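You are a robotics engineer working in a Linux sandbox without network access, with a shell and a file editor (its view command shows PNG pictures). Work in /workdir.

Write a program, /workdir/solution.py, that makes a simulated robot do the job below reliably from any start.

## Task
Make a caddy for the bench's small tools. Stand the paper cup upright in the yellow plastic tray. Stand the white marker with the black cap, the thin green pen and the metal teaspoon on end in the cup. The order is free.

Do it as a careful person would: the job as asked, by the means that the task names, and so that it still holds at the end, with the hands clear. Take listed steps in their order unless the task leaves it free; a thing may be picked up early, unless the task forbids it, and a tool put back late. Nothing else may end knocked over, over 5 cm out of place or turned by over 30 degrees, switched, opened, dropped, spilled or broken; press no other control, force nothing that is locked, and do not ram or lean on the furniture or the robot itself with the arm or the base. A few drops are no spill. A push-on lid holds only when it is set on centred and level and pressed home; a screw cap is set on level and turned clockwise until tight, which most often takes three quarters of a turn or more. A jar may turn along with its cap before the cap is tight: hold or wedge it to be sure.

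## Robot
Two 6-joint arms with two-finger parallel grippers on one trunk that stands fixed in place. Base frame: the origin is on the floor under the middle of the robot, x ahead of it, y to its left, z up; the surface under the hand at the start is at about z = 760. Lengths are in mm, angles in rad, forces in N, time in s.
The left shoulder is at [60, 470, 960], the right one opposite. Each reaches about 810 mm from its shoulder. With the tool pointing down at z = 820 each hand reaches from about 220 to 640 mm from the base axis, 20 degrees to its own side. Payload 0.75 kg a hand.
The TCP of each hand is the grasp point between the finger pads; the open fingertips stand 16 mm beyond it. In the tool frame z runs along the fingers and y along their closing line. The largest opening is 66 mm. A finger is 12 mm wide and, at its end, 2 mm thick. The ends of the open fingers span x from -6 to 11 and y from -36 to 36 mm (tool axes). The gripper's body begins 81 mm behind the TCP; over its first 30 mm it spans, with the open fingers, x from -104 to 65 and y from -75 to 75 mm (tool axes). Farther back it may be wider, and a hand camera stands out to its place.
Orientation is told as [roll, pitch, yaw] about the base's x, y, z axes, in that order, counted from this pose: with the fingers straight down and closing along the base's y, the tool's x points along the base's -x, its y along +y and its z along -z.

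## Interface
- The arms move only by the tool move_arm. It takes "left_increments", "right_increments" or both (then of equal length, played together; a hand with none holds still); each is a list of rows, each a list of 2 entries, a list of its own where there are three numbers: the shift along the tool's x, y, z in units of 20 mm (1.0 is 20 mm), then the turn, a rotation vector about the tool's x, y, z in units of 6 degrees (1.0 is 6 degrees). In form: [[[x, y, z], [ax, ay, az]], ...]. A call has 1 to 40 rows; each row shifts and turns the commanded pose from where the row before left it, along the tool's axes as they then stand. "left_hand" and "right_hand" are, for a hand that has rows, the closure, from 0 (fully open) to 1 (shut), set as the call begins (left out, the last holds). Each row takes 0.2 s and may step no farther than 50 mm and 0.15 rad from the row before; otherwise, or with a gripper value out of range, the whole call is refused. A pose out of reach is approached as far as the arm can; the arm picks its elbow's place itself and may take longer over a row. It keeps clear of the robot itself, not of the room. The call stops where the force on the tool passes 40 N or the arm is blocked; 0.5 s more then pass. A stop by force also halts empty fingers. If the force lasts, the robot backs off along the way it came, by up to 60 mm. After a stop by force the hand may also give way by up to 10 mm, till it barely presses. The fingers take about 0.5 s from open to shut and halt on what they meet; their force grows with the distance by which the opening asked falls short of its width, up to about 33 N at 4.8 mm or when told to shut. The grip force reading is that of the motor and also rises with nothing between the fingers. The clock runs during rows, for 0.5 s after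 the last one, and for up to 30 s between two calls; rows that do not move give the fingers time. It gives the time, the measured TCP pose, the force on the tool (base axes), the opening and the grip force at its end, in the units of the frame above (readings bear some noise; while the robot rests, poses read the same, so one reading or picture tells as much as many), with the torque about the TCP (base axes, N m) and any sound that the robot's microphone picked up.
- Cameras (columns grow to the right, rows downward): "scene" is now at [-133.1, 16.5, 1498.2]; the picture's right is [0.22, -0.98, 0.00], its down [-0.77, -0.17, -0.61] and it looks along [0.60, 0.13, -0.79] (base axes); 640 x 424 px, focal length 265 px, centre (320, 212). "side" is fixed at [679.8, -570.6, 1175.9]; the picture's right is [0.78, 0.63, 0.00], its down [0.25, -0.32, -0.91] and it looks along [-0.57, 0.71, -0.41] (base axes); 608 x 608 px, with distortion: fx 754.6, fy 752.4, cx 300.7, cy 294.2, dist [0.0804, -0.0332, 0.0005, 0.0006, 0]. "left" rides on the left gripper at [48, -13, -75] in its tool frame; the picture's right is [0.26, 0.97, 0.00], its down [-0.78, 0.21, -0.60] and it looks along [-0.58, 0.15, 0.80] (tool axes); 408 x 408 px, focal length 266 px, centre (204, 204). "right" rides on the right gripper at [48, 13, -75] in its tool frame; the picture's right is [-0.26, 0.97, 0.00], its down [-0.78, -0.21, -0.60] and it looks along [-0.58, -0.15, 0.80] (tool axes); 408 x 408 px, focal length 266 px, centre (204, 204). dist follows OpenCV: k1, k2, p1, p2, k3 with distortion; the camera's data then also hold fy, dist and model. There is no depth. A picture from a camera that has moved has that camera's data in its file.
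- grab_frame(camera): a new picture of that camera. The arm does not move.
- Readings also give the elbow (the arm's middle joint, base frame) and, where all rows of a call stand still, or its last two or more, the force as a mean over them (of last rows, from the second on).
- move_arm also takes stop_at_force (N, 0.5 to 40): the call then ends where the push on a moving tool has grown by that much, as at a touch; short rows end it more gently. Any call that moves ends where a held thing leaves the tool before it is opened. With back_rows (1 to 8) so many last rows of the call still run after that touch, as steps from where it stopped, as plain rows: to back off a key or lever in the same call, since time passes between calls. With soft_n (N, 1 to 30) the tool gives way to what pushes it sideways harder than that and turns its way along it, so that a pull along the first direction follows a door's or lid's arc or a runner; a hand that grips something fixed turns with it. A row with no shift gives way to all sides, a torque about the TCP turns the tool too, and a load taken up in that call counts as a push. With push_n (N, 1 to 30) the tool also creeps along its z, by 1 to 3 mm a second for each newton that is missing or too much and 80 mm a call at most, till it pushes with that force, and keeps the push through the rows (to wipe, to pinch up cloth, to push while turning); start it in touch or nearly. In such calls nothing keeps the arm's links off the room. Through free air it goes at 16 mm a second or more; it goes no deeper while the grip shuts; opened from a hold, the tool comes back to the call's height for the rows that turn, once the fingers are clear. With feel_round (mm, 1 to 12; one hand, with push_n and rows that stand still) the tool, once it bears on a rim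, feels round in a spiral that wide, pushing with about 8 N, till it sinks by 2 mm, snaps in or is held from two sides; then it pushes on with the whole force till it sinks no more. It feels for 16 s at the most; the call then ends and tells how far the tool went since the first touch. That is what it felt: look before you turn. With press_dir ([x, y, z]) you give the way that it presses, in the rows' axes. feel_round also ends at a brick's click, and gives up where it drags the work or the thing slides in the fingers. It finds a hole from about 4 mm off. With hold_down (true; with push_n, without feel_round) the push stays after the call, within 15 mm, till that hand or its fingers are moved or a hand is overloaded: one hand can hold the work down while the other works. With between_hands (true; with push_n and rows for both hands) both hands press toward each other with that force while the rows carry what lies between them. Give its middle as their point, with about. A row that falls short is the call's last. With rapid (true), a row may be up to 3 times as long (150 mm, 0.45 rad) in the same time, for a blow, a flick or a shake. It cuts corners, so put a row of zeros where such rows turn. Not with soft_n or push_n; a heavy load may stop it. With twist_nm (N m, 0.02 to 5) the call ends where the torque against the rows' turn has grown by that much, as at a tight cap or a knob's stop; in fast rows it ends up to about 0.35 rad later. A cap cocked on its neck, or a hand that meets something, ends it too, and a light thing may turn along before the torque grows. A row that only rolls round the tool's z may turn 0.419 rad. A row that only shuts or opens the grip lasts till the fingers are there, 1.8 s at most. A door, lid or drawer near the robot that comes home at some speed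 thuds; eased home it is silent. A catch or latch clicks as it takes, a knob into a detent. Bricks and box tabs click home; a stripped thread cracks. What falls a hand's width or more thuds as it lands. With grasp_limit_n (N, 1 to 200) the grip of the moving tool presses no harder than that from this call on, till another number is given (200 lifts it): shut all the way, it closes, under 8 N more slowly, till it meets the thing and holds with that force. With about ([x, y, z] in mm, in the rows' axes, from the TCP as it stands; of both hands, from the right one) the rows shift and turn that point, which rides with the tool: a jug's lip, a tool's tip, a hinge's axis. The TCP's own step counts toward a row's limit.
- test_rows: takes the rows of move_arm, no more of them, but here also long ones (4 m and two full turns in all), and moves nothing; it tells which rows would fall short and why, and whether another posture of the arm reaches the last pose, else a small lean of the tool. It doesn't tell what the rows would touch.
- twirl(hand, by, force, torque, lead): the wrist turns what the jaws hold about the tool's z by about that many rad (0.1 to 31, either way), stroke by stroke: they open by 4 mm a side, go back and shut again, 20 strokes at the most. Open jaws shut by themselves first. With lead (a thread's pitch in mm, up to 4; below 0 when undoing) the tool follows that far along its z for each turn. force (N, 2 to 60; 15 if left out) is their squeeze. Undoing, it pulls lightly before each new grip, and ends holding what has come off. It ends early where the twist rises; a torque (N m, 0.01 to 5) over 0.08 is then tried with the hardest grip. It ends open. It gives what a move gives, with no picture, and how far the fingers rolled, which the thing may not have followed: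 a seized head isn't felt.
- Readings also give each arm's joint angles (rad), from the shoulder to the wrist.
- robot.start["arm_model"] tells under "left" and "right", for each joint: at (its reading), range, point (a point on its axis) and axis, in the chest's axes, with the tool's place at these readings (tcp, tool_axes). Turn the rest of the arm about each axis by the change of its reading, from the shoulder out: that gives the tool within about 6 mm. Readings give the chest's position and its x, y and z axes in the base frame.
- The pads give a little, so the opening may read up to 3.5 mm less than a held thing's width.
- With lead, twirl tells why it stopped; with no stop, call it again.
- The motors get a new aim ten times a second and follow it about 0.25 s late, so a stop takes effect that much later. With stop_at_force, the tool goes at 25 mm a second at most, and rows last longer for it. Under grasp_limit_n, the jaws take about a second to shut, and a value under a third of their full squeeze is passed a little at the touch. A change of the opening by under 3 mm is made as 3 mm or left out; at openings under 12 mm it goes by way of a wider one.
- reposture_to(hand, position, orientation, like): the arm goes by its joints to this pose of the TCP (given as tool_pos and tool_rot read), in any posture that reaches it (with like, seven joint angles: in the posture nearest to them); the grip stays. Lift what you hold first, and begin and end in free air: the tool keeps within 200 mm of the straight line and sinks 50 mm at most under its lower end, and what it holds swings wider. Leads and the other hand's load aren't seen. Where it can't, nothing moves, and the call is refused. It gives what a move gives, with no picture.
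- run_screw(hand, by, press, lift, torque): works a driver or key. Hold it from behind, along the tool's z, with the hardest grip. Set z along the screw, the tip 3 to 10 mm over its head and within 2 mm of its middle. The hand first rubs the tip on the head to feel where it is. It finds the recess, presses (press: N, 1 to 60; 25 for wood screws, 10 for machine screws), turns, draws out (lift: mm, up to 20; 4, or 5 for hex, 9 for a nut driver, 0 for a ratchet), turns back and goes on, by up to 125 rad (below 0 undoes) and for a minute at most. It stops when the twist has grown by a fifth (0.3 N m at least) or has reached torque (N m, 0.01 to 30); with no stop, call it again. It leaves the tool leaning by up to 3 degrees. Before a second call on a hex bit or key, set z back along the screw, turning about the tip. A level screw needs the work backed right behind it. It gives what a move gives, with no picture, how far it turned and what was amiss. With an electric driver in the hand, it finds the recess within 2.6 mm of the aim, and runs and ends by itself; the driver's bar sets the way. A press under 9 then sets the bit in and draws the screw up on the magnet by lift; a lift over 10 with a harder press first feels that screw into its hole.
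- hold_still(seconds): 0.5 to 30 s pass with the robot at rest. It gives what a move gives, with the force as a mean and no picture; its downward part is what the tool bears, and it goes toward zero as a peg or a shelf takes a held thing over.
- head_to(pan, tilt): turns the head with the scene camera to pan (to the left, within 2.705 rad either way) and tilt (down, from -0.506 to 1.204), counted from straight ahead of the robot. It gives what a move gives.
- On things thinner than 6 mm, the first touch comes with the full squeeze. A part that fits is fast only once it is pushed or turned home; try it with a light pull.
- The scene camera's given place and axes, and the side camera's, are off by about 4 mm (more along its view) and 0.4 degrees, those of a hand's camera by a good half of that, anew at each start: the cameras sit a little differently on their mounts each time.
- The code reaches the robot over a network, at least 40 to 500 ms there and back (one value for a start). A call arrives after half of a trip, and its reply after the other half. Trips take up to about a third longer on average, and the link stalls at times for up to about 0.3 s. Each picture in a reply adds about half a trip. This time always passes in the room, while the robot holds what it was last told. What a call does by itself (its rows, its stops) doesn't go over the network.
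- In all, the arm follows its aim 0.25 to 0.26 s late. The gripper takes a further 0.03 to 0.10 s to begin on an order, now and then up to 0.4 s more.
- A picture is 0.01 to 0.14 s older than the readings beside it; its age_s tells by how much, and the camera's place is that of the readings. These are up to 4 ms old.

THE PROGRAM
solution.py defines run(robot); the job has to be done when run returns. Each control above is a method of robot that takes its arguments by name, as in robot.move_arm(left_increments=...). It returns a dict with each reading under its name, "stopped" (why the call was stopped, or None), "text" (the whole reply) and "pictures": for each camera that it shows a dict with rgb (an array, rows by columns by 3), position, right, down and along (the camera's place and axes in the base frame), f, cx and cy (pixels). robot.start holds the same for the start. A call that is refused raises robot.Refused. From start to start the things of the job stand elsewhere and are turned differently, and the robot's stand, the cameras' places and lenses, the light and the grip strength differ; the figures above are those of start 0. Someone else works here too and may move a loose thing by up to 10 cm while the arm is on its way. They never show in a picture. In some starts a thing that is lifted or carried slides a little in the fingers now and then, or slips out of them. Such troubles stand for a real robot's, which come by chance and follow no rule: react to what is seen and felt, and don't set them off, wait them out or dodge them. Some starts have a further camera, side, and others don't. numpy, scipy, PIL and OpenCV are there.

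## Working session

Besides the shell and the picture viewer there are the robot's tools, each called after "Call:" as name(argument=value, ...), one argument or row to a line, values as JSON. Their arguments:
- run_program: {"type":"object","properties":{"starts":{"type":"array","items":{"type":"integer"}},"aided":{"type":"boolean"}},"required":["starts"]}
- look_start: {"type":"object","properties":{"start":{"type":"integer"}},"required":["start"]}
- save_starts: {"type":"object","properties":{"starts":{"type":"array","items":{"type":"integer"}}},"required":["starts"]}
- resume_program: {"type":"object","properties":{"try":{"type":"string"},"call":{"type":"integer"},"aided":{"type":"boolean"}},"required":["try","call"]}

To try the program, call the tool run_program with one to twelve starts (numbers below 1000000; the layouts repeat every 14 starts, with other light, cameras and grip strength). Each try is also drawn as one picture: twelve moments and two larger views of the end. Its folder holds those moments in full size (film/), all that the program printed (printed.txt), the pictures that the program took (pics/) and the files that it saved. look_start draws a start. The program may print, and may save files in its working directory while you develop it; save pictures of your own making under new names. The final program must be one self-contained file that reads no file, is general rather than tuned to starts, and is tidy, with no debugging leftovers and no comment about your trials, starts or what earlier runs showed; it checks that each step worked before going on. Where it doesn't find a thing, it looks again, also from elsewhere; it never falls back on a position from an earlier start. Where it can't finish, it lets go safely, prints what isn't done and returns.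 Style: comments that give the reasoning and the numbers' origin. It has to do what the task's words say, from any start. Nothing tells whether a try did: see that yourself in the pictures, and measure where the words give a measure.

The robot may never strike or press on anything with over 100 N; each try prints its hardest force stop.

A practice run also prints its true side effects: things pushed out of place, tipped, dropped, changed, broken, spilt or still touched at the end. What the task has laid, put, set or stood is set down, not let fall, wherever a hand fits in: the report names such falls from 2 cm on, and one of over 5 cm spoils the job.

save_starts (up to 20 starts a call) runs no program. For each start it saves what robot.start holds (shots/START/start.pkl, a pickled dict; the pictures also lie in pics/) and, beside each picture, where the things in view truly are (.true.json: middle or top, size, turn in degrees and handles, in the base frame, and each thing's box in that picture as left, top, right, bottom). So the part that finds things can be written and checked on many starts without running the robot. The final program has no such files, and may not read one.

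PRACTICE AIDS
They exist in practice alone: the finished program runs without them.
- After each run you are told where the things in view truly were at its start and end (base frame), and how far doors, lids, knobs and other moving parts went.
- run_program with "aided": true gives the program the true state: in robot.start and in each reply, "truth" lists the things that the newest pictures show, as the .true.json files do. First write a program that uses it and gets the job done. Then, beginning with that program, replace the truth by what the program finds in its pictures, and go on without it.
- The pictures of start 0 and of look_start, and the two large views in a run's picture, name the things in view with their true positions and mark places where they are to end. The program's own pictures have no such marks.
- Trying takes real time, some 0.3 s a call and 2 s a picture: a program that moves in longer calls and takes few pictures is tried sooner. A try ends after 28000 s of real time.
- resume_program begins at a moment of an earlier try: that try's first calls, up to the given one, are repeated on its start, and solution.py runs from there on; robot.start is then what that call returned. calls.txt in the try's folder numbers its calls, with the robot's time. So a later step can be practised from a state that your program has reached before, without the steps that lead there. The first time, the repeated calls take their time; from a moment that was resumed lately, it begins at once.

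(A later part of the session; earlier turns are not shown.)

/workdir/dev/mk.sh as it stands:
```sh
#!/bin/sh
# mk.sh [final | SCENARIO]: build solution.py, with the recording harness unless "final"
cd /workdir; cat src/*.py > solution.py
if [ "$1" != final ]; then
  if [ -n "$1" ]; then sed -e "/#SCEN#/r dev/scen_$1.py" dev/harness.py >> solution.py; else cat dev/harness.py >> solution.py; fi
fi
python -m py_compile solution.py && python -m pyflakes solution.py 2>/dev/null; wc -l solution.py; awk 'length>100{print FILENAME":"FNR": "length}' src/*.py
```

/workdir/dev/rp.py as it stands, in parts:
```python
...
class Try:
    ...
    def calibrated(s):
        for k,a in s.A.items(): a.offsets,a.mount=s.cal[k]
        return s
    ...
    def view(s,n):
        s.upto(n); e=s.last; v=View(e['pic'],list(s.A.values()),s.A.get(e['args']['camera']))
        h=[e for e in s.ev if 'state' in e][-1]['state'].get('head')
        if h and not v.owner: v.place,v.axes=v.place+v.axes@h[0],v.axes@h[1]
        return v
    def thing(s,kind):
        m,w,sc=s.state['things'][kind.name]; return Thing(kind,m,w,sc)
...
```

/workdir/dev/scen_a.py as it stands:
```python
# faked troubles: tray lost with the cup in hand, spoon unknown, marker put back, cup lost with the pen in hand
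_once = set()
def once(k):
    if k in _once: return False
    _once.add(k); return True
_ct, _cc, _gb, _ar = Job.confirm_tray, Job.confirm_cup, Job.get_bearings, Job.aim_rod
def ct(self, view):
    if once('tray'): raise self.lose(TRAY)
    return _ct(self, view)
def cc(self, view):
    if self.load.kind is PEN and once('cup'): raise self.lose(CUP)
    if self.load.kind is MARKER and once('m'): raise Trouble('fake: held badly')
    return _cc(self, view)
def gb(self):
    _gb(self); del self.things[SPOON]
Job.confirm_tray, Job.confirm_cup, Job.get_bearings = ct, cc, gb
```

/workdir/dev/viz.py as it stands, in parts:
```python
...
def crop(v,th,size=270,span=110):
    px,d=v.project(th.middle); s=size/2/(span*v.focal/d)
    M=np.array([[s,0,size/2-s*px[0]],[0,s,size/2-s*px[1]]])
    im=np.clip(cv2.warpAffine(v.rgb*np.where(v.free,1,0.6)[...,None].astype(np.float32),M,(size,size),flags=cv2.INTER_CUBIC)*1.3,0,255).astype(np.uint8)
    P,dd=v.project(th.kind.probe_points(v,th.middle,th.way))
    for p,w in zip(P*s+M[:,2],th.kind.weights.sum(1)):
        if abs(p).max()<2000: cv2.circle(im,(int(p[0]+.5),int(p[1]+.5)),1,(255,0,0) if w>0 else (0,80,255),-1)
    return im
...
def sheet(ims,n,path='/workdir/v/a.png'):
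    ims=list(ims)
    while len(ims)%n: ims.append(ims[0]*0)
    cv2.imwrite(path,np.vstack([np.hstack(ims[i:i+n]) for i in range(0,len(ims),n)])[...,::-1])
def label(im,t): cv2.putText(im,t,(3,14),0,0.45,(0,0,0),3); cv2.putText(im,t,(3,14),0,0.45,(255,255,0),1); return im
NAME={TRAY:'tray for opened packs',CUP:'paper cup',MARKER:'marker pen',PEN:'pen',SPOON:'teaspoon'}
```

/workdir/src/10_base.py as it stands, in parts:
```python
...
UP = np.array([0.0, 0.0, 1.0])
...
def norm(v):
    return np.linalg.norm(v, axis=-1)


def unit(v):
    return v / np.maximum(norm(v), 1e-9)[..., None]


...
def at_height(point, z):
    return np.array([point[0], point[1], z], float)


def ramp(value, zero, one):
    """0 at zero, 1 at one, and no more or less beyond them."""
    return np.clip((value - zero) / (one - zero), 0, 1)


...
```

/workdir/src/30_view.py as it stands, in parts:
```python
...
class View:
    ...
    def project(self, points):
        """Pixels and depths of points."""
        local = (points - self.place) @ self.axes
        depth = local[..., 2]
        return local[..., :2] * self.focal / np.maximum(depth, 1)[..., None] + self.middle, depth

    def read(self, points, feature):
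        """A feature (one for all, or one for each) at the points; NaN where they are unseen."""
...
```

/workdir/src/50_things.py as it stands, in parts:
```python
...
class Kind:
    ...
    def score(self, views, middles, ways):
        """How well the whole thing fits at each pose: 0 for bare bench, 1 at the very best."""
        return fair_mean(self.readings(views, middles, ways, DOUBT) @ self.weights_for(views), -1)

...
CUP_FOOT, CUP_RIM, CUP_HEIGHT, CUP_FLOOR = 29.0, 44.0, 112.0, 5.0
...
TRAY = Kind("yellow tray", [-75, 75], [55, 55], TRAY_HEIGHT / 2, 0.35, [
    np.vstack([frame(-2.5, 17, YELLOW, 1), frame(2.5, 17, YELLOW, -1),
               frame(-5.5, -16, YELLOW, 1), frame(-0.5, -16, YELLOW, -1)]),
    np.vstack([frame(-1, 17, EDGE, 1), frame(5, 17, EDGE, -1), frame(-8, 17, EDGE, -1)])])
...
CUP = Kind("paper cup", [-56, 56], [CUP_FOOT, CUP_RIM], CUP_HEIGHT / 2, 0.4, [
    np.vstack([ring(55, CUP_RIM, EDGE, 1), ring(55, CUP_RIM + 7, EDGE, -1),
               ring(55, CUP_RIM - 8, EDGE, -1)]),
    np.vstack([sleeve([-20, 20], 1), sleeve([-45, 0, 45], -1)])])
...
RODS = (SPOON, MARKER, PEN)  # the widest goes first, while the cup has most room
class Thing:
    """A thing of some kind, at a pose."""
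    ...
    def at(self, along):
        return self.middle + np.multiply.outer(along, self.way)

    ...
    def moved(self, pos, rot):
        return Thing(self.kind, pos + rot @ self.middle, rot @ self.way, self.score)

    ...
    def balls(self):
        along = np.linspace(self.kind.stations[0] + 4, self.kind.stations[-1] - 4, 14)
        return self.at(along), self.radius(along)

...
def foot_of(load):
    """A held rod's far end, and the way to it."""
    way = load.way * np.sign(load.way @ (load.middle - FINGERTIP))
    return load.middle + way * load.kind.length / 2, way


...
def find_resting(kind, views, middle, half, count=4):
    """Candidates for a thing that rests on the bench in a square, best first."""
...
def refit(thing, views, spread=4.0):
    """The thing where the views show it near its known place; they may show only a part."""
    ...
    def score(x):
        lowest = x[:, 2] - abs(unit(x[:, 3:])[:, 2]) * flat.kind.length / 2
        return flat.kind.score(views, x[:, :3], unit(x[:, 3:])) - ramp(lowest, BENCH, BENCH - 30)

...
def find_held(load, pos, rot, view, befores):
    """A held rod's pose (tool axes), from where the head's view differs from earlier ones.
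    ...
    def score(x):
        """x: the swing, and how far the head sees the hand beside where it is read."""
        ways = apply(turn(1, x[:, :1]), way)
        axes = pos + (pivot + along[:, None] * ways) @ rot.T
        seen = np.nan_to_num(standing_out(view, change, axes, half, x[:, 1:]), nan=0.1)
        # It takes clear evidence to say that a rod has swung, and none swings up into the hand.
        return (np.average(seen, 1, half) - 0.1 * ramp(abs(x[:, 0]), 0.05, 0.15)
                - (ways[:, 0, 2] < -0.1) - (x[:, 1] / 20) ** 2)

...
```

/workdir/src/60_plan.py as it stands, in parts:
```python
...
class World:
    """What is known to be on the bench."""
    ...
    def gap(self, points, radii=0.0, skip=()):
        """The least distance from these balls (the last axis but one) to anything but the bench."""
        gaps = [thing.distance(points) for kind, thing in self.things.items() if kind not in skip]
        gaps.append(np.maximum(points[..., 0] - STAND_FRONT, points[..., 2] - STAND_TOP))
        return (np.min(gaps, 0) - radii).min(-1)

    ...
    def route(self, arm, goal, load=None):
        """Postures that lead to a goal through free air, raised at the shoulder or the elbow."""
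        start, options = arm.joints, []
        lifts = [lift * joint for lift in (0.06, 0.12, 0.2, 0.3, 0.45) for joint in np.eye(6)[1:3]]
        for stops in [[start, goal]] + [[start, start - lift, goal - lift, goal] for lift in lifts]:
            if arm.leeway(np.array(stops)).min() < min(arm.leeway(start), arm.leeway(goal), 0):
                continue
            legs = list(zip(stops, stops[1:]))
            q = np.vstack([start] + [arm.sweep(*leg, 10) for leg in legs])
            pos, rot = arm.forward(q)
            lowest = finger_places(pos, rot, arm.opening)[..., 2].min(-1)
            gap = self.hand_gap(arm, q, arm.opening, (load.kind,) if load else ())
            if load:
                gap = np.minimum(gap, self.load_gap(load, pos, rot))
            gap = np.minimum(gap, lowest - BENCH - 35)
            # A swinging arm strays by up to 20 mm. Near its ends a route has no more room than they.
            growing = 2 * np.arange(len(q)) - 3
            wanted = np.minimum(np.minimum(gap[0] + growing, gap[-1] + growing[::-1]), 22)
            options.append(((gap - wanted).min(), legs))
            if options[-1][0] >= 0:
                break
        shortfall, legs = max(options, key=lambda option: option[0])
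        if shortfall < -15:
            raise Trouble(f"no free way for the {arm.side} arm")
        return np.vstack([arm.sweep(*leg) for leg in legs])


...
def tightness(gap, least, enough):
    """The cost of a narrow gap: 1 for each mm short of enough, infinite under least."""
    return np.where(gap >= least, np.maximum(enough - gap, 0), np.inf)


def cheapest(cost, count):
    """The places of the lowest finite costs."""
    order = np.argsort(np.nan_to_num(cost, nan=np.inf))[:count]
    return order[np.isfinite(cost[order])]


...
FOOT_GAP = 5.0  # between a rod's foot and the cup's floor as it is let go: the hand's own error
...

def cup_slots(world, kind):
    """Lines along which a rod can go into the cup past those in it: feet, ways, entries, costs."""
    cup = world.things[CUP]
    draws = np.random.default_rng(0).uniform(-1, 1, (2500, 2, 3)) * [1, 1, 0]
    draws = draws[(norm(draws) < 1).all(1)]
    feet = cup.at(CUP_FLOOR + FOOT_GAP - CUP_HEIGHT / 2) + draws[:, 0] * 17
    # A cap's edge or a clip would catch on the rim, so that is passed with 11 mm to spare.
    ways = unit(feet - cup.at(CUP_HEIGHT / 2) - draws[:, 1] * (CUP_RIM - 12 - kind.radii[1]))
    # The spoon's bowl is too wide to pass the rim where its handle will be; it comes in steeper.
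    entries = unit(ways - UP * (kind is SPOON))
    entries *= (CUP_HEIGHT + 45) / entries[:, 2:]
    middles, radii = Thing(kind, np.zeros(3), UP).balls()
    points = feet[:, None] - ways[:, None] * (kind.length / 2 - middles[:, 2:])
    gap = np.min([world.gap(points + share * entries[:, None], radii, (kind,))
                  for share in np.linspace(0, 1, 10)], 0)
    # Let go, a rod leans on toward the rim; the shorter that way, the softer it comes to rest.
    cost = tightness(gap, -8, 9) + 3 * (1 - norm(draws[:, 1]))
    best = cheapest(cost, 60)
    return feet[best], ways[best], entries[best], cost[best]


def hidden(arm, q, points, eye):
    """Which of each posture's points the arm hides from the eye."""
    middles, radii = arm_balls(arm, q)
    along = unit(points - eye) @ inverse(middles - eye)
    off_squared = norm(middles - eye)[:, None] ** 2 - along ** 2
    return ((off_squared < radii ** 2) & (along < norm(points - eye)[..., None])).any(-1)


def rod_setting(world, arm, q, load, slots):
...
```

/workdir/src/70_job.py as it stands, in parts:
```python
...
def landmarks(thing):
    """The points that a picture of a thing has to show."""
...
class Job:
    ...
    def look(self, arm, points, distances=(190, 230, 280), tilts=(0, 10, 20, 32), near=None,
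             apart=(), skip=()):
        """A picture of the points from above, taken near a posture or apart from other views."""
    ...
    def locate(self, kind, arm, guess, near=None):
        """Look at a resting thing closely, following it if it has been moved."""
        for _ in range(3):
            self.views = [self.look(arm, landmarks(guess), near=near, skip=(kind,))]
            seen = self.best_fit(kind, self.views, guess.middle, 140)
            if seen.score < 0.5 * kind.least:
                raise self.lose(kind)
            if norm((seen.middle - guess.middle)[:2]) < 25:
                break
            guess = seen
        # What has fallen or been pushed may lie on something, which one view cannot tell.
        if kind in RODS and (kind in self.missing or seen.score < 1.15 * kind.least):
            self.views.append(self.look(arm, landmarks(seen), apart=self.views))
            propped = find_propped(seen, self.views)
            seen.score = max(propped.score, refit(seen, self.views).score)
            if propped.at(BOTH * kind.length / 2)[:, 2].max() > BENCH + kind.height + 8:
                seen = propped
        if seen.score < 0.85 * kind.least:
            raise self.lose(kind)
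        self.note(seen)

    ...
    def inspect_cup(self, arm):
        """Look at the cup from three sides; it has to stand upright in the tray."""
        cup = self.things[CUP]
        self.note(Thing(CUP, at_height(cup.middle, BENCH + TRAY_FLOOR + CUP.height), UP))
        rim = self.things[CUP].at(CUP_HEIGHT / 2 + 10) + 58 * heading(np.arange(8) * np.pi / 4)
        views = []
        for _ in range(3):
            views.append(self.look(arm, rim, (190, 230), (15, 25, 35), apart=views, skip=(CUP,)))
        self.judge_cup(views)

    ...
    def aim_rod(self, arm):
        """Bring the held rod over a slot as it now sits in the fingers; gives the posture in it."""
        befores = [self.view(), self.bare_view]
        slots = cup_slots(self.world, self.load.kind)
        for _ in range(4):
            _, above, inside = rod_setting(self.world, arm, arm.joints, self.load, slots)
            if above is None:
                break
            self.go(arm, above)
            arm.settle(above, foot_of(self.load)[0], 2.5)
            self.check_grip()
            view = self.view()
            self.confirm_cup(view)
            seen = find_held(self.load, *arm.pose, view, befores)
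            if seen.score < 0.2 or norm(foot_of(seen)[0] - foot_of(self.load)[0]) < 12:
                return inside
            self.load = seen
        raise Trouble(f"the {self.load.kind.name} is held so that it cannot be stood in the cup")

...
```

View /workdir/runs/020_start32/film.png

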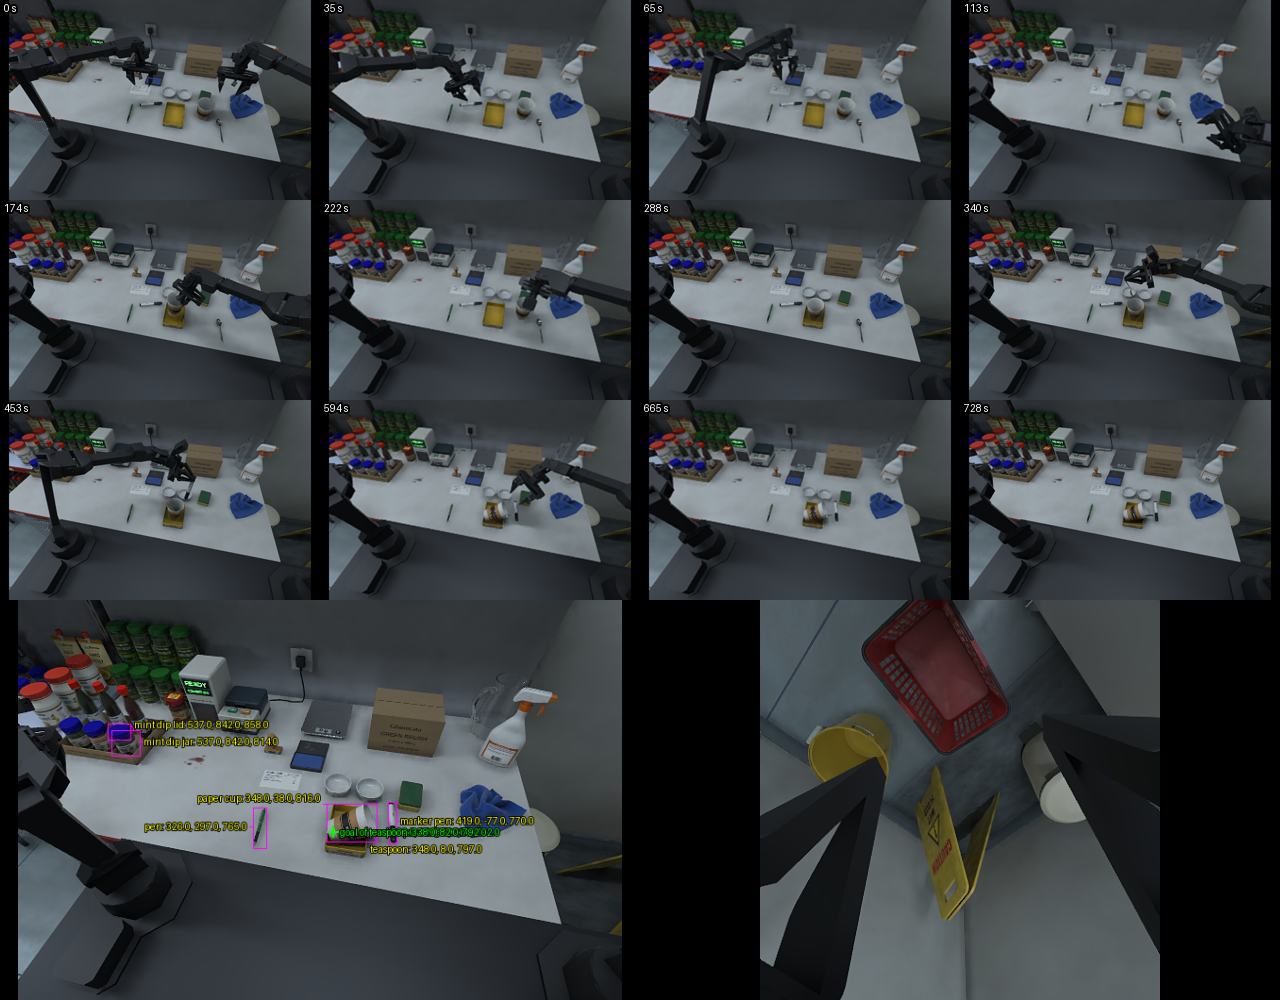

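```bash
cd /workdir/dev; cat inhand.py; cat > t_aim.py <<'E'
"""t_aim.py GLOB [-s]: for each head check in aim_rod: believed, seen and true foot"""
from rp import *
def true_rod(t,kind,guess):
    tr=t.truth[NAME[kind]]; c=np.array(tr['centre'],float)
    for key in ('axes','rotation','quat'):
        pass
    yaw,tilt=np.radians(tr['yaw']),np.radians(tr['tilt'])
    cands=[np.array([s1*np.cos(yaw)*np.cos(tilt),s1*np.sin(yaw)*np.cos(tilt),s2*np.sin(tilt)]) for s1 in(1,-1) for s2 in (1,-1)]
    return c,cands,tr
def checks(g):
    for f in sorted(glob.glob('/workdir/runs/'+g)):
        t=Try(f).calibrated(); bare=[e['n'] for e in t.ev if e.get('pic')][0]; on=False
        for i,e in enumerate(t.ev):
            if e.get('tag','').startswith('aim_rod'): on=e['type']=='in'; N=[]; arm=t.A[e['tag'].split()[1]]
            elif on and e.get('pic'):
                N.append(e['n'])
                if len(N)>1:
                    st=[x for x in t.ev[i:] if 'state' in x][0]['state']; name,m,w=st['load']
                    load=Thing({k.name:k for k in RODS}[name],m,w)
                    B=[t.view(N[0]),t.view(bare)]; v=t.view(e['n']); t.state=st
                    yield f[14:],t,e['n'],arm,load,v,B
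if __name__=='__main__':
    ims=[]
    for name,t,n,arm,load,v,B in checks(sys.argv[1]):
        pos,rot=arm.pose; seen=find_held(load,pos,rot,v,B); tr=t.truth[NAME[load.kind]]
        c=(np.array(tr['centre'])-pos)@rot
        sw=np.degrees(np.arctan2(*foot_of(seen)[1][[0,2]])-np.arctan2(*foot_of(load)[1][[0,2]]))
        print(name,n,arm.side[0],load.kind.name[:3],'true-believed centre (tool)',c-load.middle,'true-seen',c-seen.middle,'swing %.1f s %.2f'%(sw,seen.score),'tilt bel/true %.0f %.0f'%(np.degrees(np.arcsin(abs((rot@load.way)[2]))),min(tr['tilt'],180-tr['tilt'])),'cup err',(t.thing(CUP).middle-t.truth['paper cup']['centre'])[:2])
        if '-s' in sys.argv:
            size=300; px,d=v.project(pos-70*UP); s=size/2/(150*v.focal/d); M=np.array([[s,0,size/2-s*px[0]],[0,s,size/2-s*px[1]]])
            im=cv2.warpAffine(v.rgb,M,(size,size),flags=cv2.INTER_CUBIC); im=np.clip(im*230/np.percentile(im,98),0,255).astype(np.uint8)
            for th,col in ((load,(255,0,0)),(seen,(0,255,0))):
                for p in v.project(th.moved(pos,rot).balls()[0][::2])[0]*s+M[:,2]: cv2.circle(im,(int(p[0]),int(p[1])),1,col,-1)
            ims.append(label(im,f'{name[9:]} {n}'))
    if ims: sheet(ims,4)
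E
python t_aim.py '020*' -s; python - <<'E'
import ev
D=ev.load('020_32')
for e in D['ev']:
    if e.get('n') in (201,203,206): print(e['truth'].get('marker pen'))
E
```

```text
"""inhand.py GLOB: the held thing's true middle in tool axes, change since closing"""
from rp import *
for r in sorted(glob.glob(f'/workdir/runs/{sys.argv[1]}*')):
    t=Try(r).calibrated(); held=None; truth={}; st=None; out=[]
    for e in t.ev:
        if 'state' in e:
            st=e['state']; w=e['tag'].split()
            if e['type']=='in' and w[0] in('stand_rod','move_cup'): kind={'teaspoon':SPOON,'marker':MARKER,'pen':PEN}.get(w[-1],CUP)
            continue
        truth.update(e['truth']); a=e['args']
        side='left' if 'left_increments' in a else 'right' if 'right_increments' in a else None
        if not side: continue
        arm=t.A[side]; arm.reading=e['r']; p,R=arm.pose
        if a.get(side+'_hand')==1.0 and st:
            off=st['things'][kind.name][0]-prev[NAME[kind]]['centre']; held=side; out.append(f"\n   {kind.name[:6]:6} z{(p+R@FINGERTIP)[2]-760:+.0f} o{arm.opening:.0f}"); last=None
        elif side+'_hand' in a: held=None
        if held==side and NAME[kind] in e['truth']:
            m=(np.array(truth[NAME[kind]]['centre'])+off-p)@R
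            if last is None or norm(m-last)>2.5: out.append(f"{e['n']}{EVM.I(m)}"); last=m
        prev=dict(truth)
    print(r[-11:],*out)
020_start31 141 r tea true-believed centre (tool) [ 3. -7.  7.] true-seen [ 4. -7.  8.] swing -0.8 s 0.61 tilt bel/true 76 78 cup err [ 9. -7.]
020_start31 188 l mar true-believed centre (tool) [  0. -12.  -4.] true-seen [  0. -12.  -3.] swing 1.4 s 0.76 tilt bel/true 87 87 cup err [13. -7.]
020_start31 216 l mar true-believed centre (tool) [ -1. -13.  -5.] true-seen [ -1. -13.  -7.] swing -2.9 s 0.75 tilt bel/true 85 88 cup err [13. -7.]
020_start31 249 l pen true-believed centre (tool) [  3. -13.  -4.] true-seen [  3. -13.  -3.] swing 1.0 s 0.87 tilt bel/true 84 86 cup err [13. -5.]
020_start32 132 r tea true-believed centre (tool) [ 2.  0. -3.] true-seen [ 2.  0. -1.] swing 1.9 s 0.54 tilt bel/true 74 74 cup err [0. 2.]
020_start32 176 l mar true-believed centre (tool) [-1.  2.  6.] true-seen [-0.  2.  4.] swing -2.9 s 0.88 tilt bel/true 76 83 cup err [3. 1.]
020_start32 207 l mar true-believed centre (tool) [-0. -2.  6.] true-seen [-1. -2.  4.] swing 2.9 s 0.88 tilt bel/true 76 82 cup err [3. 1.]
{'name': 'marker pen', 'centre': [416.0, 190.0, 822.0], 'size': [135.0, 20.0, 18.0], 'yaw': -71.0, 'tilt': 0, 'foot_top_z': [812.0, 831.0]}
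{'name': 'marker pen', 'centre': [370.0, -13.0, 994.0], 'size': [135.0, 20.0, 18.0], 'yaw': 124.0, 'tilt': 82, 'foot_top_z': [925.0, 1063.0]}
{'name': 'marker pen', 'centre': [372.0, -13.0, 991.0], 'size': [135.0, 20.0, 18.0], 'yaw': 124.0, 'tilt': 82, 'foot_top_z': [923.0, 1060.0]}
```

View /workdir/v/a.png

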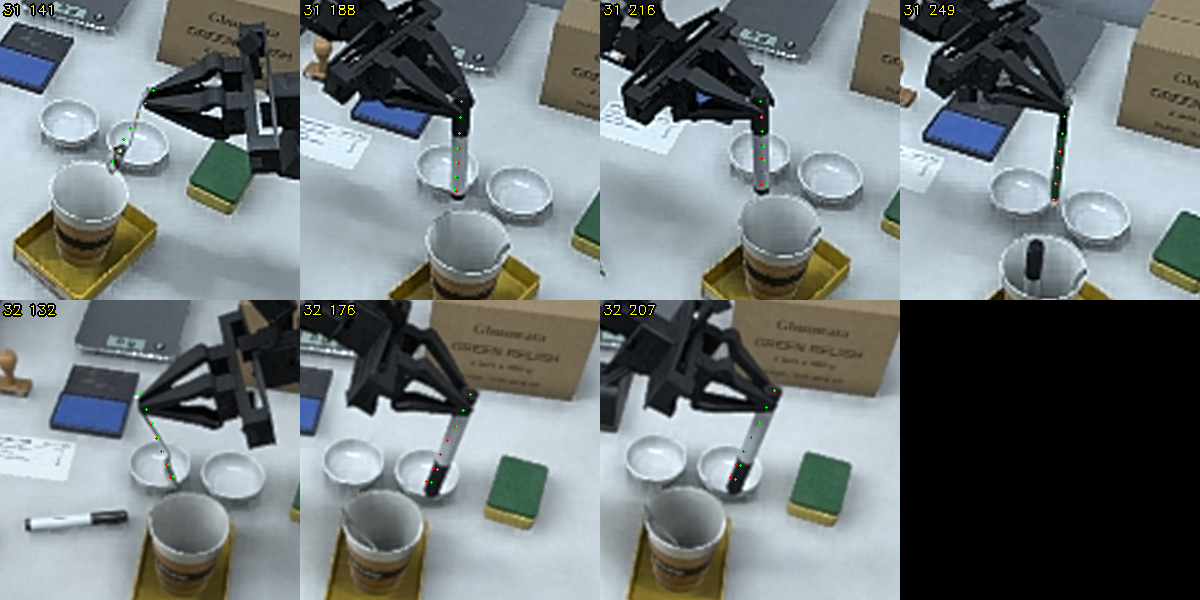

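```bash
cd /workdir; python - <<'E'
def sub(f,a,b):
    s=open(f).read(); assert s.count(a)==1,(f,a,s.count(a)); open(f,'w').write(s.replace(a,b))
sub('src/50_things.py','''        # It takes clear evidence to say that a rod has swung, and none swings up into the hand.
        return (np.average(seen, 1, half) - 0.1 * ramp(abs(x[:, 0]), 0.05, 0.15)
''','''        # It takes clear evidence to say that a rod has swung far, and none swings into the hand.
        return (np.average(seen, 1, half) - 0.1 * ramp(abs(x[:, 0]), 0, 0.4)
''')
sub('dev/t_aim.py','''        print(name,n,arm.side[0],load.kind.name[:3],'true-believed centre (tool)',c-load.middle,'true-seen',c-seen.middle,'swing %.1f s %.2f'%(sw,seen.score),'tilt bel/true %.0f %.0f'%(np.degrees(np.arcsin(abs((rot@load.way)[2]))),min(tr['tilt'],180-tr['tilt'])),'cup err',(t.thing(CUP).middle-t.truth['paper cup']['centre'])[:2])
''','''        off=(t.thing(CUP).middle-t.truth['paper cup']['centre'])*[1,1,0]
        w=max(true_rod(t,load.kind,0)[1],key=lambda w:w@rot@foot_of(seen)[1]); tf=(np.array(tr['centre'])+off+w*load.kind.length/2-pos)@rot; w=w@rot
        tsw=np.degrees(np.arctan2(*w[[0,2]])-np.arctan2(*foot_of(load)[1][[0,2]]))
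        e0,e1=(rot@(tf-foot_of(x)[0]) for x in (load,seen))
        print(name,n,arm.side[0],load.kind.name[:3],'swing true %.1f seen %.1f s %.2f'%(tsw,sw,seen.score),'side %.1f'%np.degrees(w[1]),'foot err bel %.0f seen %.0f'%(norm(e0[:2]),norm(e1[:2])),e1.round())
''')
E
cd dev; python t_aim.py '020*'; python t_aim.py '017*[019]';  python t_aim.py '015_start2[3458]'
```

```text
020_start31 141 r tea swing true -1.8 seen -0.6 s 0.61 side -1.2 foot err bel 4 seen 3 [-2. -2. -0.]
020_start31 188 l mar swing true 0.1 seen 0.9 s 0.76 side 0.7 foot err bel 4 seen 4 [ 3. -2.  1.]
020_start31 216 l mar swing true 1.6 seen -3.0 s 0.74 side -2.4 foot err bel 4 seen 10 [ 1. 10. -0.]
020_start31 249 l pen swing true 1.2 seen 0.3 s 0.87 side 1.4 foot err bel 5 seen 5 [ 3.  3. -1.]
020_start32 132 r tea swing true -0.1 seen 1.5 s 0.53 side 0.1 foot err bel 1 seen 2 [ 0.  2. -2.]
020_start32 176 l mar swing true -6.8 seen -3.4 s 0.87 side 1.6 foot err bel 14 seen 9 [ 7. -6. -3.]
020_start32 207 l mar swing true 5.9 seen 4.0 s 0.87 side -1.1 foot err bel 12 seen 6 [ 5. -3. -3.]
017_start21 95 l tea swing true 0.3 seen 0.1 s 0.74 side -0.6 foot err bel 3 seen 3 [-2.  2. -1.]
017_start21 138 l mar swing true -0.6 seen 0.1 s 0.78 side -1.4 foot err bel 3 seen 3 [-3. -0.  1.]
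017_start21 179 l pen swing true -0.7 seen 0.5 s 0.71 side -0.0 foot err bel 1 seen 1 [ 1. -0.  2.]
017_start29 108 r tea swing true 0.8 seen -0.0 s 0.51 side -0.4 foot err bel 1 seen 1 [ 0.  1. -0.]
017_start29 159 l mar swing true -0.5 seen -0.5 s 0.82 side -1.3 foot err bel 1 seen 1 [-0.  1.  2.]
017_start29 201 l pen swing true -1.7 seen 0.6 s 0.76 side -4.1 foot err bel 6 seen 7 [ 6.  5. -3.]
017_start30 104 r tea swing true -4.6 seen -0.9 s 0.59 side 3.3 foot err bel 9 seen 7 [-4.  6. -2.]
017_start30 154 l mar swing true -1.4 seen -2.0 s 0.78 side -1.9 foot err bel 4 seen 4 [-4.  1.  4.]
017_start30 196 l pen swing true 1.5 seen -0.1 s 0.88 side 1.4 foot err bel 4 seen 4 [1. 4. 4.]
015_start23 100 r tea swing true -1.0 seen -0.0 s 0.48 side 1.3 foot err bel 5 seen 5 [ 4. -3.  2.]
015_start23 145 l mar swing true -1.9 seen 0.0 s 0.80 side 0.3 foot err bel 2 seen 2 [-2. -1.  6.]
015_start23 183 l pen swing true 1.5 seen 1.2 s 0.74 side 3.8 foot err bel 5 seen 4 [4. 0. 6.]
015_start24 76 l tea swing true -0.2 seen -0.0 s 0.56 side -0.1 foot err bel 2 seen 2 [ 1. -2.  4.]
015_start24 105 l mar swing true 0.8 seen 1.1 s 0.76 side -0.4 foot err bel 5 seen 4 [3. 1. 5.]
015_start24 135 l pen swing true -2.8 seen 0.0 s 0.39 side 2.6 foot err bel 10 seen 10 [10.  2. 55.]
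015_start25 101 l tea swing true 0.2 seen 0.8 s 0.61 side -0.6 foot err bel 2 seen 3 [2. 1. 4.]
015_start25 135 l mar swing true -0.6 seen -1.1 s 0.86 side -0.1 foot err bel 2 seen 2 [-1.  1.  1.]
015_start25 166 l pen swing true 0.6 seen 0.6 s 0.80 side 0.2 foot err bel 2 seen 2 [-2.  0.  1.]
015_start28 86 r tea swing true -0.5 seen 1.6 s 0.56 side 0.5 foot err bel 2 seen 2 [ 0.  2. -0.]
015_start28 128 l mar swing true -0.2 seen 1.1 s 0.79 side 0.8 foot err bel 4 seen 2 [ 2. -1. -3.]
015_start28 169 l pen swing true -2.9 seen 0.9 s 0.87 side -3.0 foot err bel 7 seen 8 [8. 2. 1.]Traceback (most recent call last):
  File "/workdir/dev/t_aim.py", line 24, in <module>
    for name,t,n,arm,load,v,B in checks(sys.argv[1]):
                                 ~~~~~~^^^^^^^^^^^^^
  File "/workdir/dev/t_aim.py", line 12, in checks
    t=Try(f).calibrated(); bare=[e['n'] for e in t.ev if e.get('pic')][0]; on=False
                                ~~~~~~~~~~~~~~~~~~~~~~~~~~~~~~~~~~~~~~^^^
IndexError: list index out of range
```

```bash
cd /workdir; python - <<'E'
def sub(f,a,b):
    s=open(f).read(); assert s.count(a)==1,(f,a,s.count(a)); open(f,'w').write(s.replace(a,b))
f='src/60_plan.py'
s=open(f).read(); i=s.index('def cup_slots('); j=s.index('def hidden(')
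s=s[:i]+'''def cup_slots(world, kind):
    """Ways for a rod to go into the cup past those in it, picked from many random ones.

    Gives for each where the foot ends, the way to the foot, the shift from there up to free air,
    and a cost.
    """
    cup = world.things[CUP]
    mouth = cup.at(CUP_HEIGHT / 2)
    draws = np.random.default_rng(0).uniform(-1, 1, (9000, 3, 3)) * [1, 1, 0]
    foot, lean, door = np.moveaxis(draws[(norm(draws) < 1).all(1)], 1, 0)
    feet = cup.at(CUP_FLOOR + FOOT_GAP - CUP_HEIGHT / 2) + foot * CUP_FOOT * 0.6
    # A cap's edge or a clip would catch on the rim, so the shaft passes that with 12 mm to spare.
    ways = unit(feet - mouth - lean * (CUP_RIM - 12 - kind.radii[1]))
    entries = mouth + door * CUP_RIM / 2 - feet
    entries *= (CUP_HEIGHT + 45) / entries[:, 2:]  # the other rods stand 35 mm over the rim
    middles, radii = Thing(kind, np.zeros(3), UP).balls()
    points = feet[:, None] - ways[:, None] * (kind.length / 2 - middles[:, 2:])
    path = points + np.linspace(0, 1, 10)[:, None, None, None] * entries[:, None]
    # Shafts may brush and push each other aside. But a foot that lands on the rim or on a rod's
    # top tips the cup, and 6 degrees of unseen swing put it 13 mm off: twice that is kept free.
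    cost = (tightness(world.gap(path, radii, (kind,)).min(0), -8, 9)
            + 0.5 * tightness(world.gap(path[5:9, :, -3:], radii[-3:], (kind,)).min(0), 0, 26))
    # Let go, a rod leans on toward the rim; the shorter that way, the softer it comes to rest.
    cost += 3 * (1 - norm(lean))
    best = cheapest(cost, 60)
    return feet[best], ways[best], entries[best], cost[best]


'''+s[j:]
open(f,'w').write(s)
sub(f,"            # A swinging arm strays by up to 20 mm. Near its ends a route has no more room than they.\n","            # A moving arm strays by up to 20 mm. Near its ends a route has no more room than they.\n")
f='src/70_job.py'
sub(f,'''        for _ in range(4):
            _, above, inside''','''        for tolerance in (8, 12, 12, 12):  # the head tells the foot's place within about 7 mm
            _, above, inside''')
sub(f,"foot_of(self.load)[0]) < 12:","foot_of(self.load)[0]) < tolerance:")
E
cd dev; cat > t_slots.py <<'E'
from rp import *
for f in sorted(glob.glob('/workdir/runs/'+sys.argv[1])):
    t=Try(f).calibrated()
    for e in t.ev:
        if e.get('tag','').startswith('aim_rod') and e['type']=='in':
            t.state=e['state']; w=World(); K={k.name:k for k in (TRAY,CUP,*RODS)}
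            w.things={K[n]:t.thing(K[n]) for n in t.state['things']}; kind=K[t.state['load'][0]]
            t0=time.time(); feet,ways,ent,cost=cup_slots(w,kind); cup=w.things[CUP]
            door=feet+ent*((cup.at(56)[2]-feet[:,2])/ent[:,2])[:,None]-cup.middle
            print(f[14:],kind.name[:3],'%.1fs'%(time.time()-t0),len(cost),'cost',cost[[0,10,-1]],'door',norm(door[:,:2])[[0,10,-1]],'tilt',np.degrees(np.arccos(-ways[[0,10,-1],2])))
E
python t_slots.py '017_start2*'; python t_slots.py '015_start2[3458]'; python ev.py 020_31 250 300 | cut -c1-200 | head -30
```

```text
017_start21 tea 0.2s 60 cost [0. 0. 1.] door [5. 8. 6.] tilt [17. 14. 13.]
017_start21 mar 0.2s 60 cost [1. 2. 4.] door [5. 4. 4.] tilt [7. 7. 7.]
017_start21 pen 0.1s 60 cost [2. 4. 8.] door [ 6. 13.  6.] tilt [ 6.  7. 19.]
017_start29 tea 0.2s 60 cost [0. 0. 1.] door [5. 8. 6.] tilt [17. 14. 13.]
017_start29 mar 0.1s 60 cost [1. 2. 4.] door [ 4.  9. 10.] tilt [6. 9. 4.]
017_start29 pen 0.1s 60 cost [0. 1. 4.] door [10.  5. 11.] tilt [ 5. 16. 14.]
015_start23 tea 0.1s 60 cost [0. 0. 1.] door [5. 8. 6.] tilt [17. 14. 13.]
015_start23 mar 0.1s 60 cost [15. 17. 19.] door [10.  4. 11.] tilt [ 9.  4. 13.]
015_start23 pen 0.2s 60 cost [ 8.  9. 11.] door [13. 11. 18.] tilt [3. 7. 9.]
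015_start24 tea 0.2s 60 cost [0. 0. 1.] door [5. 8. 6.] tilt [17. 14. 13.]
015_start24 mar 0.1s 60 cost [0. 1. 2.] door [5. 8. 9.] tilt [14. 16.  9.]
015_start24 pen 0.1s 60 cost [0. 0. 0.] door [ 8.  4. 10.] tilt [13. 10. 16.]
015_start25 tea 0.2s 60 cost [0. 0. 1.] door [5. 8. 6.] tilt [17. 14. 13.]
015_start25 mar 0.1s 60 cost [2. 3. 5.] door [ 4. 11. 16.] tilt [7. 9. 7.]
015_start25 pen 0.1s 60 cost [0. 0. 1.] door [ 9. 16.  4.] tilt [ 9.  6. 15.]
015_start28 tea 0.1s 60 cost [0. 0. 1.] door [5. 8. 6.] tilt [17. 14. 13.]
015_start28 mar 0.1s 60 cost [0. 1. 3.] door [5. 7. 6.] tilt [ 9.  6. 11.]
015_start28 pen 0.1s 60 cost [2. 3. 5.] door [10. 10. 10.] tilt [ 7. 12.  5.]
251 l t577 (321,373,831) op 7.8 F33.0 pen->(346,410,819) y-120 t0 
252 l t580 (323,375,781) op 7.8 F33.2 pen->(346,411,768) y-120 t0 
253 l t582 (322,376,780) op 35.8 F0.1 pen->(343,413,764) y-120 t54 
  << let_go left pen (362,403,768) e(19,-10,4) t0 s0.97; 
  >> move_cup 
258 l t596 (397,171,1006) op 65.8 F0.1 
   TROUBLE locate paper cup left the paper cup is not where it was expected
   TROUBLE locate paper cup left the paper cup is not where it was expected
   TROUBLE locate paper cup left the paper cup is not where it was expected
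   TROUBLE locate paper cup left the paper cup is not where it was expected
   TROUBLE locate paper cup left the paper cup is not where it was expected
   TROUBLE locate paper cup left the paper cup is not where it was expected
   TROUBLE locate paper cup left the paper cup is not where it was expected
```

```bash
cd /workdir/dev; cat > /tmp/e.py <<'E'
import sys; sys.path.insert(0,'/workdir/dev')
from rp import *
t=Try('020_31').calibrated(); ims=[]
for n in [n for n in t.pics if 254<=n<=275]:
    v=t.view(n); cup=t.thing(CUP)
    c=find_resting(CUP,[v],cup.middle,140,6); r=refit(cup,[v],8)
    print(n,v.owner and v.owner.side,[(round(x.score,2),int(norm((x.middle-cup.middle)[:2]))) for x in c[:3]],'refit %.2f'%r.score,(r.middle-cup.middle).round(), 'full at z+4 %.2f'%CUP.score([v],r.middle,r.way))
    ims.append(label(crop(v,c[0],270,80),str(n)))
sheet(ims[:8],4)
E
python /tmp/e.py
```

```text
256 None [(np.float64(0.3), 1), (np.float64(0.07), 161), (np.float64(0.06), 95)] refit 0.36 [-5. -3.  0.] full at z+4 0.29
259 left [(np.float64(0.32), 11), (np.float64(0.21), 132), (np.float64(0.21), 147)] refit 0.31 [-11.   4.   0.] full at z+4 0.31
261 left [(np.float64(0.25), 152), (np.float64(0.24), 1), (np.float64(0.23), 88)] refit 0.29 [-1. -1.  0.] full at z+4 0.29
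263 left [(np.float64(0.21), 119), (np.float64(0.2), 61), (np.float64(0.2), 142)] refit 0.24 [-3. -3.  0.] full at z+4 0.10
265 left [(np.float64(0.24), 3), (np.float64(0.23), 47), (np.float64(0.19), 125)] refit 0.41 [-5. -1.  0.] full at z+4 0.24
267 left [(np.float64(0.31), 9), (np.float64(0.19), 84), (np.float64(0.19), 77)] refit 0.29 [-8.  2.  0.] full at z+4 0.26
269 left [(np.float64(0.27), 2), (np.float64(0.21), 184), (np.float64(0.19), 83)] refit 0.35 [-1. -1.  0.] full at z+4 0.35
271 left [(np.float64(0.19), 127), (np.float64(0.18), 42), (np.float64(0.17), 123)] refit 0.16 [-0.  5.  0.] full at z+4 0.04
273 left [(np.float64(0.44), 7), (np.float64(0.24), 56), (np.float64(0.2), 49)] refit 0.59 [-5.  3.  0.] full at z+4 0.44
275 left [(np.float64(0.33), 50), (np.float64(0.3), 11), (np.float64(0.29), 3)] refit 0.36 [-0. -3.  0.] full at z+4 0.36
```

View /workdir/v/a.png

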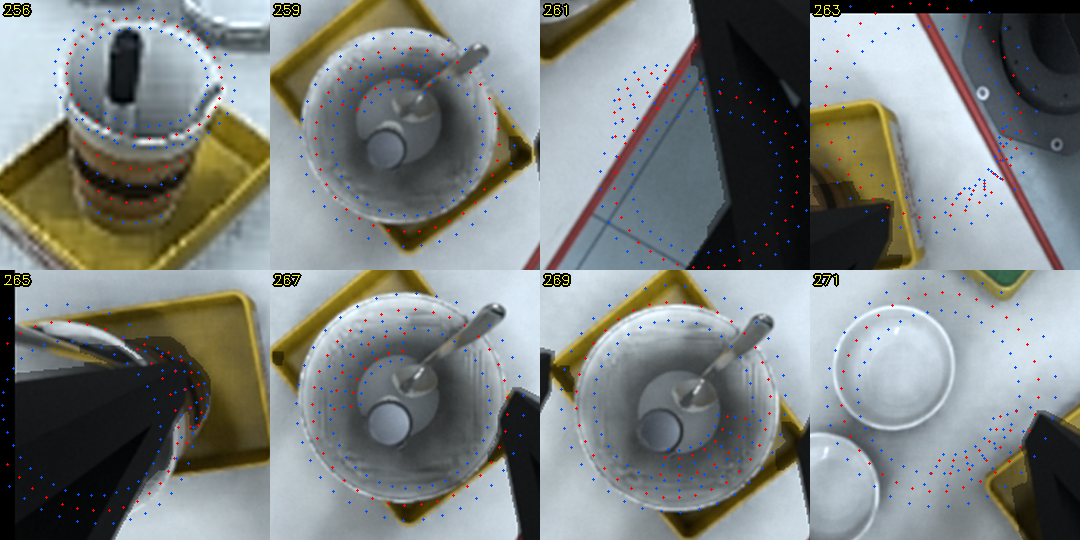

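```bash
cd /workdir/dev; cat > /tmp/e.py <<'E'
import sys; sys.path.insert(0,'/workdir/dev')
from rp import *
def prof(v,cup):
    return np.array([refit(Thing(CUP,at_height(cup.middle,816+dz),UP),[v],8).score for dz in (-4,0,4,8,12,16)]).round(2)*100
t=Try('020_31').calibrated()
for n in (259,267,269,273):
    v=t.view(n); cup=t.thing(CUP); print(n,(v.place-cup.at(56)).round(),prof(v,cup))
for r in ('020_31','020_32','017_21','017_29','017_30','015_23','015_24'):
    t=Try(r).calibrated(); on=None; k=0
    for e in t.ev:
        tag=e.get('tag','')
        if tag.startswith(('locate paper','inspect_rod','inspect_cup')): on=tag if e['type']=='in' else None; first=True
        elif on and e.get('pic') and first and k<5:
            first=False; k+=1
            v=t.view(e['n']); cup=t.thing(CUP); print(r,e['n'],on[:16],v.owner.side[0],(v.place-cup.at(56)).round(),prof(v,cup),'err',(cup.middle-t.truth['paper cup']['centre']).round())
E
python /tmp/e.py
```

```text
259 [  1.  -6. 222.] [27. 31. 31. 27. 31. 35.]
267 [  2.  -1. 167.] [32. 34. 29. 37. 31. 32.]
269 [ -7.   1. 175.] [32. 25. 35. 38. 38. 34.]
273 [   1. -149.  162.] [58. 57. 59. 57. 40. 29.]
020_31 47 locate paper cup l [-47.  44. 175.] [67. 60. 59. 52. 36. 20.] err [ 7. -9.  0.]
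020_31 75 locate paper cup l [ -9.  16. 182.] [42. 40. 42. 37. 26. 20.] err [ 6. -7.  0.]
020_31 84 locate paper cup l [-47.  49. 168.] [65. 68. 70. 55. 43. 25.] err [  9. -10.   0.]
020_31 106 inspect_cup left l [ 35.  34. 194.] [33. 42. 46. 52. 54. 46.] err [ 10. -10.  -0.]
020_31 118 inspect_cup righ r [-78. -77. 162.] [60. 74. 80. 76. 54. 36.] err [10. -6.  0.]
020_32 47 locate paper cup r [-21.  23. 181.] [64. 65. 68. 43. 31. 25.] err [-1.  3.  0.]
020_32 79 locate paper cup r [ -2. -38. 185.] [50. 53. 50. 33. 25. 24.] err [-0.  2.  0.]
020_32 99 inspect_cup righ r [-51.  -1. 193.] [63. 70. 74. 82. 70. 38.] err [-1.  3.  1.]
020_32 139 inspect_rod teas r [ 94. -96. 196.] [58. 60. 55. 58. 39. 32.] err [0. 2. 0.]
020_32 149 inspect_cup left l [-33.  35. 189.] [47. 52. 58. 60. 65. 47.] err [0. 2. 0.]
017_21 45 locate paper cup l [  1.  34. 180.] [51. 55. 46. 27. 17. 23.] err [-5. -3.  0.]
017_21 63 inspect_cup left l [-49.   0. 193.] [49. 54. 61. 64. 64. 38.] err [-1. -2.  0.]
017_21 102 inspect_rod teas l [-47.   3. 193.] [49. 55. 49. 55. 56. 37.] err [-3. -4.  0.]
017_21 146 inspect_rod mark l [-48.   3. 194.] [39. 42. 41. 46. 49. 26.] err [-3. -4.  0.]
017_21 186 inspect_rod pen l [-48.  -0. 190.] [38. 42. 43. 46. 42. 25.] err [-2.  0.  0.]
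017_29 47 locate paper cup l [  3.  65. 175.] [11. 11. 20. 21. 14. 13.] err [ -4. -89.   0.]
017_29 69 inspect_cup left l [-50.   2. 195.] [54. 61. 59. 59. 39. 36.] err [12. -6.  0.]
017_29 84 inspect_cup righ r [-93. -93. 198.] [64. 62. 73. 66. 57. 34.] err [13. -4.  0.]
017_29 115 inspect_rod teas r [-77. -74. 165.] [58. 65. 69. 62. 48. 36.] err [13. -7.  0.]
017_29 137 inspect_cup left l [-33.  37. 193.] [46. 49. 60. 63. 52. 45.] err [13. -7.  0.]
017_30 43 locate paper cup r [ -1. -33. 181.] [43. 64. 55. 26. 27. 27.] err [-0.  4.  0.]
017_30 53 locate paper cup r [ -0. -34. 179.] [19. 24. 16. 17. 16. 16.] err [ 51. -18.   0.]
017_30 74 inspect_cup righ r [-49.  -0. 191.] [49. 52. 67. 62. 54. 45.] err [-0.  0.  1.]
017_30 112 inspect_rod teas r [-48.  -5. 191.] [43. 50. 54. 54. 50. 46.] err [-3.  5.  0.]
017_30 129 inspect_cup left l [-41.  38. 234.] [39. 53. 53. 50. 49. 47.] err [-3.  4.  0.]
015_23 47 locate paper cup l [-21.  24. 179.] [59. 64. 61. 48. 27. 21.] err [2. 0. 0.]
015_23 67 inspect_cup left l [-48.   1. 198.] [41. 49. 56. 64. 65. 51.] err [-2.  2.  0.]
015_23 75 inspect_cup righ r [-94. -94. 198.] [66. 67. 75. 72. 69. 44.] err [ 1. -1.  0.]
015_23 108 inspect_rod teas r [  -2. -132.  199.] [68. 66. 70. 74. 58. 38.] err [-1. -0.  0.]
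015_23 118 inspect_cup left l [-34.  36. 195.] [41. 46. 51. 61. 57. 41.] err [-1.  1.  0.]
015_24 26 locate paper cup l [-20.  23. 176.] [67. 77. 76. 41. 24. 16.] err [-2.  3.  0.]
015_24 43 inspect_cup left l [  1.  50. 197.] [59. 64. 68. 69. 59. 34.] err [-11.   4.  -0.]
015_24 83 inspect_rod teas l [-101.   95.  198.] [55. 56. 61. 53. 55. 35.] err [-3.  1.  0.]
015_24 112 inspect_rod mark l [ -7.  53. 200.] [48. 51. 55. 59. 55. 30.] err [-4.  4.  0.]
015_24 142 inspect_rod pen l [-102.   98.  200.] [48. 48. 47. 48. 43. 25.] err [-5.  1.  0.]
```

```bash
cd /workdir; python - <<'E'
def sub(f,a,b):
    s=open(f).read(); assert s.count(a)==1,(f,a,s.count(a)); open(f,'w').write(s.replace(a,b))
f='src/70_job.py'
sub(f,'''        for _ in range(3):
            self.views = [self.look(arm, landmarks(guess), near=near, skip=(kind,))]
''','''        # From straight above, the cup's white rim is lost against its wall and the bench.
        tilts = (22, 32) if kind is CUP else (0, 10, 20, 32)
        for _ in range(3):
            self.views = [self.look(arm, landmarks(guess), tilts=tilts, near=near, skip=(kind,))]
''')
sub(f,"(190, 230), (15, 25, 35), apart=views","(190, 230), (20, 28, 36), apart=views")
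E
sh dev/mk.sh a
```

```text
1911 solution.py
```

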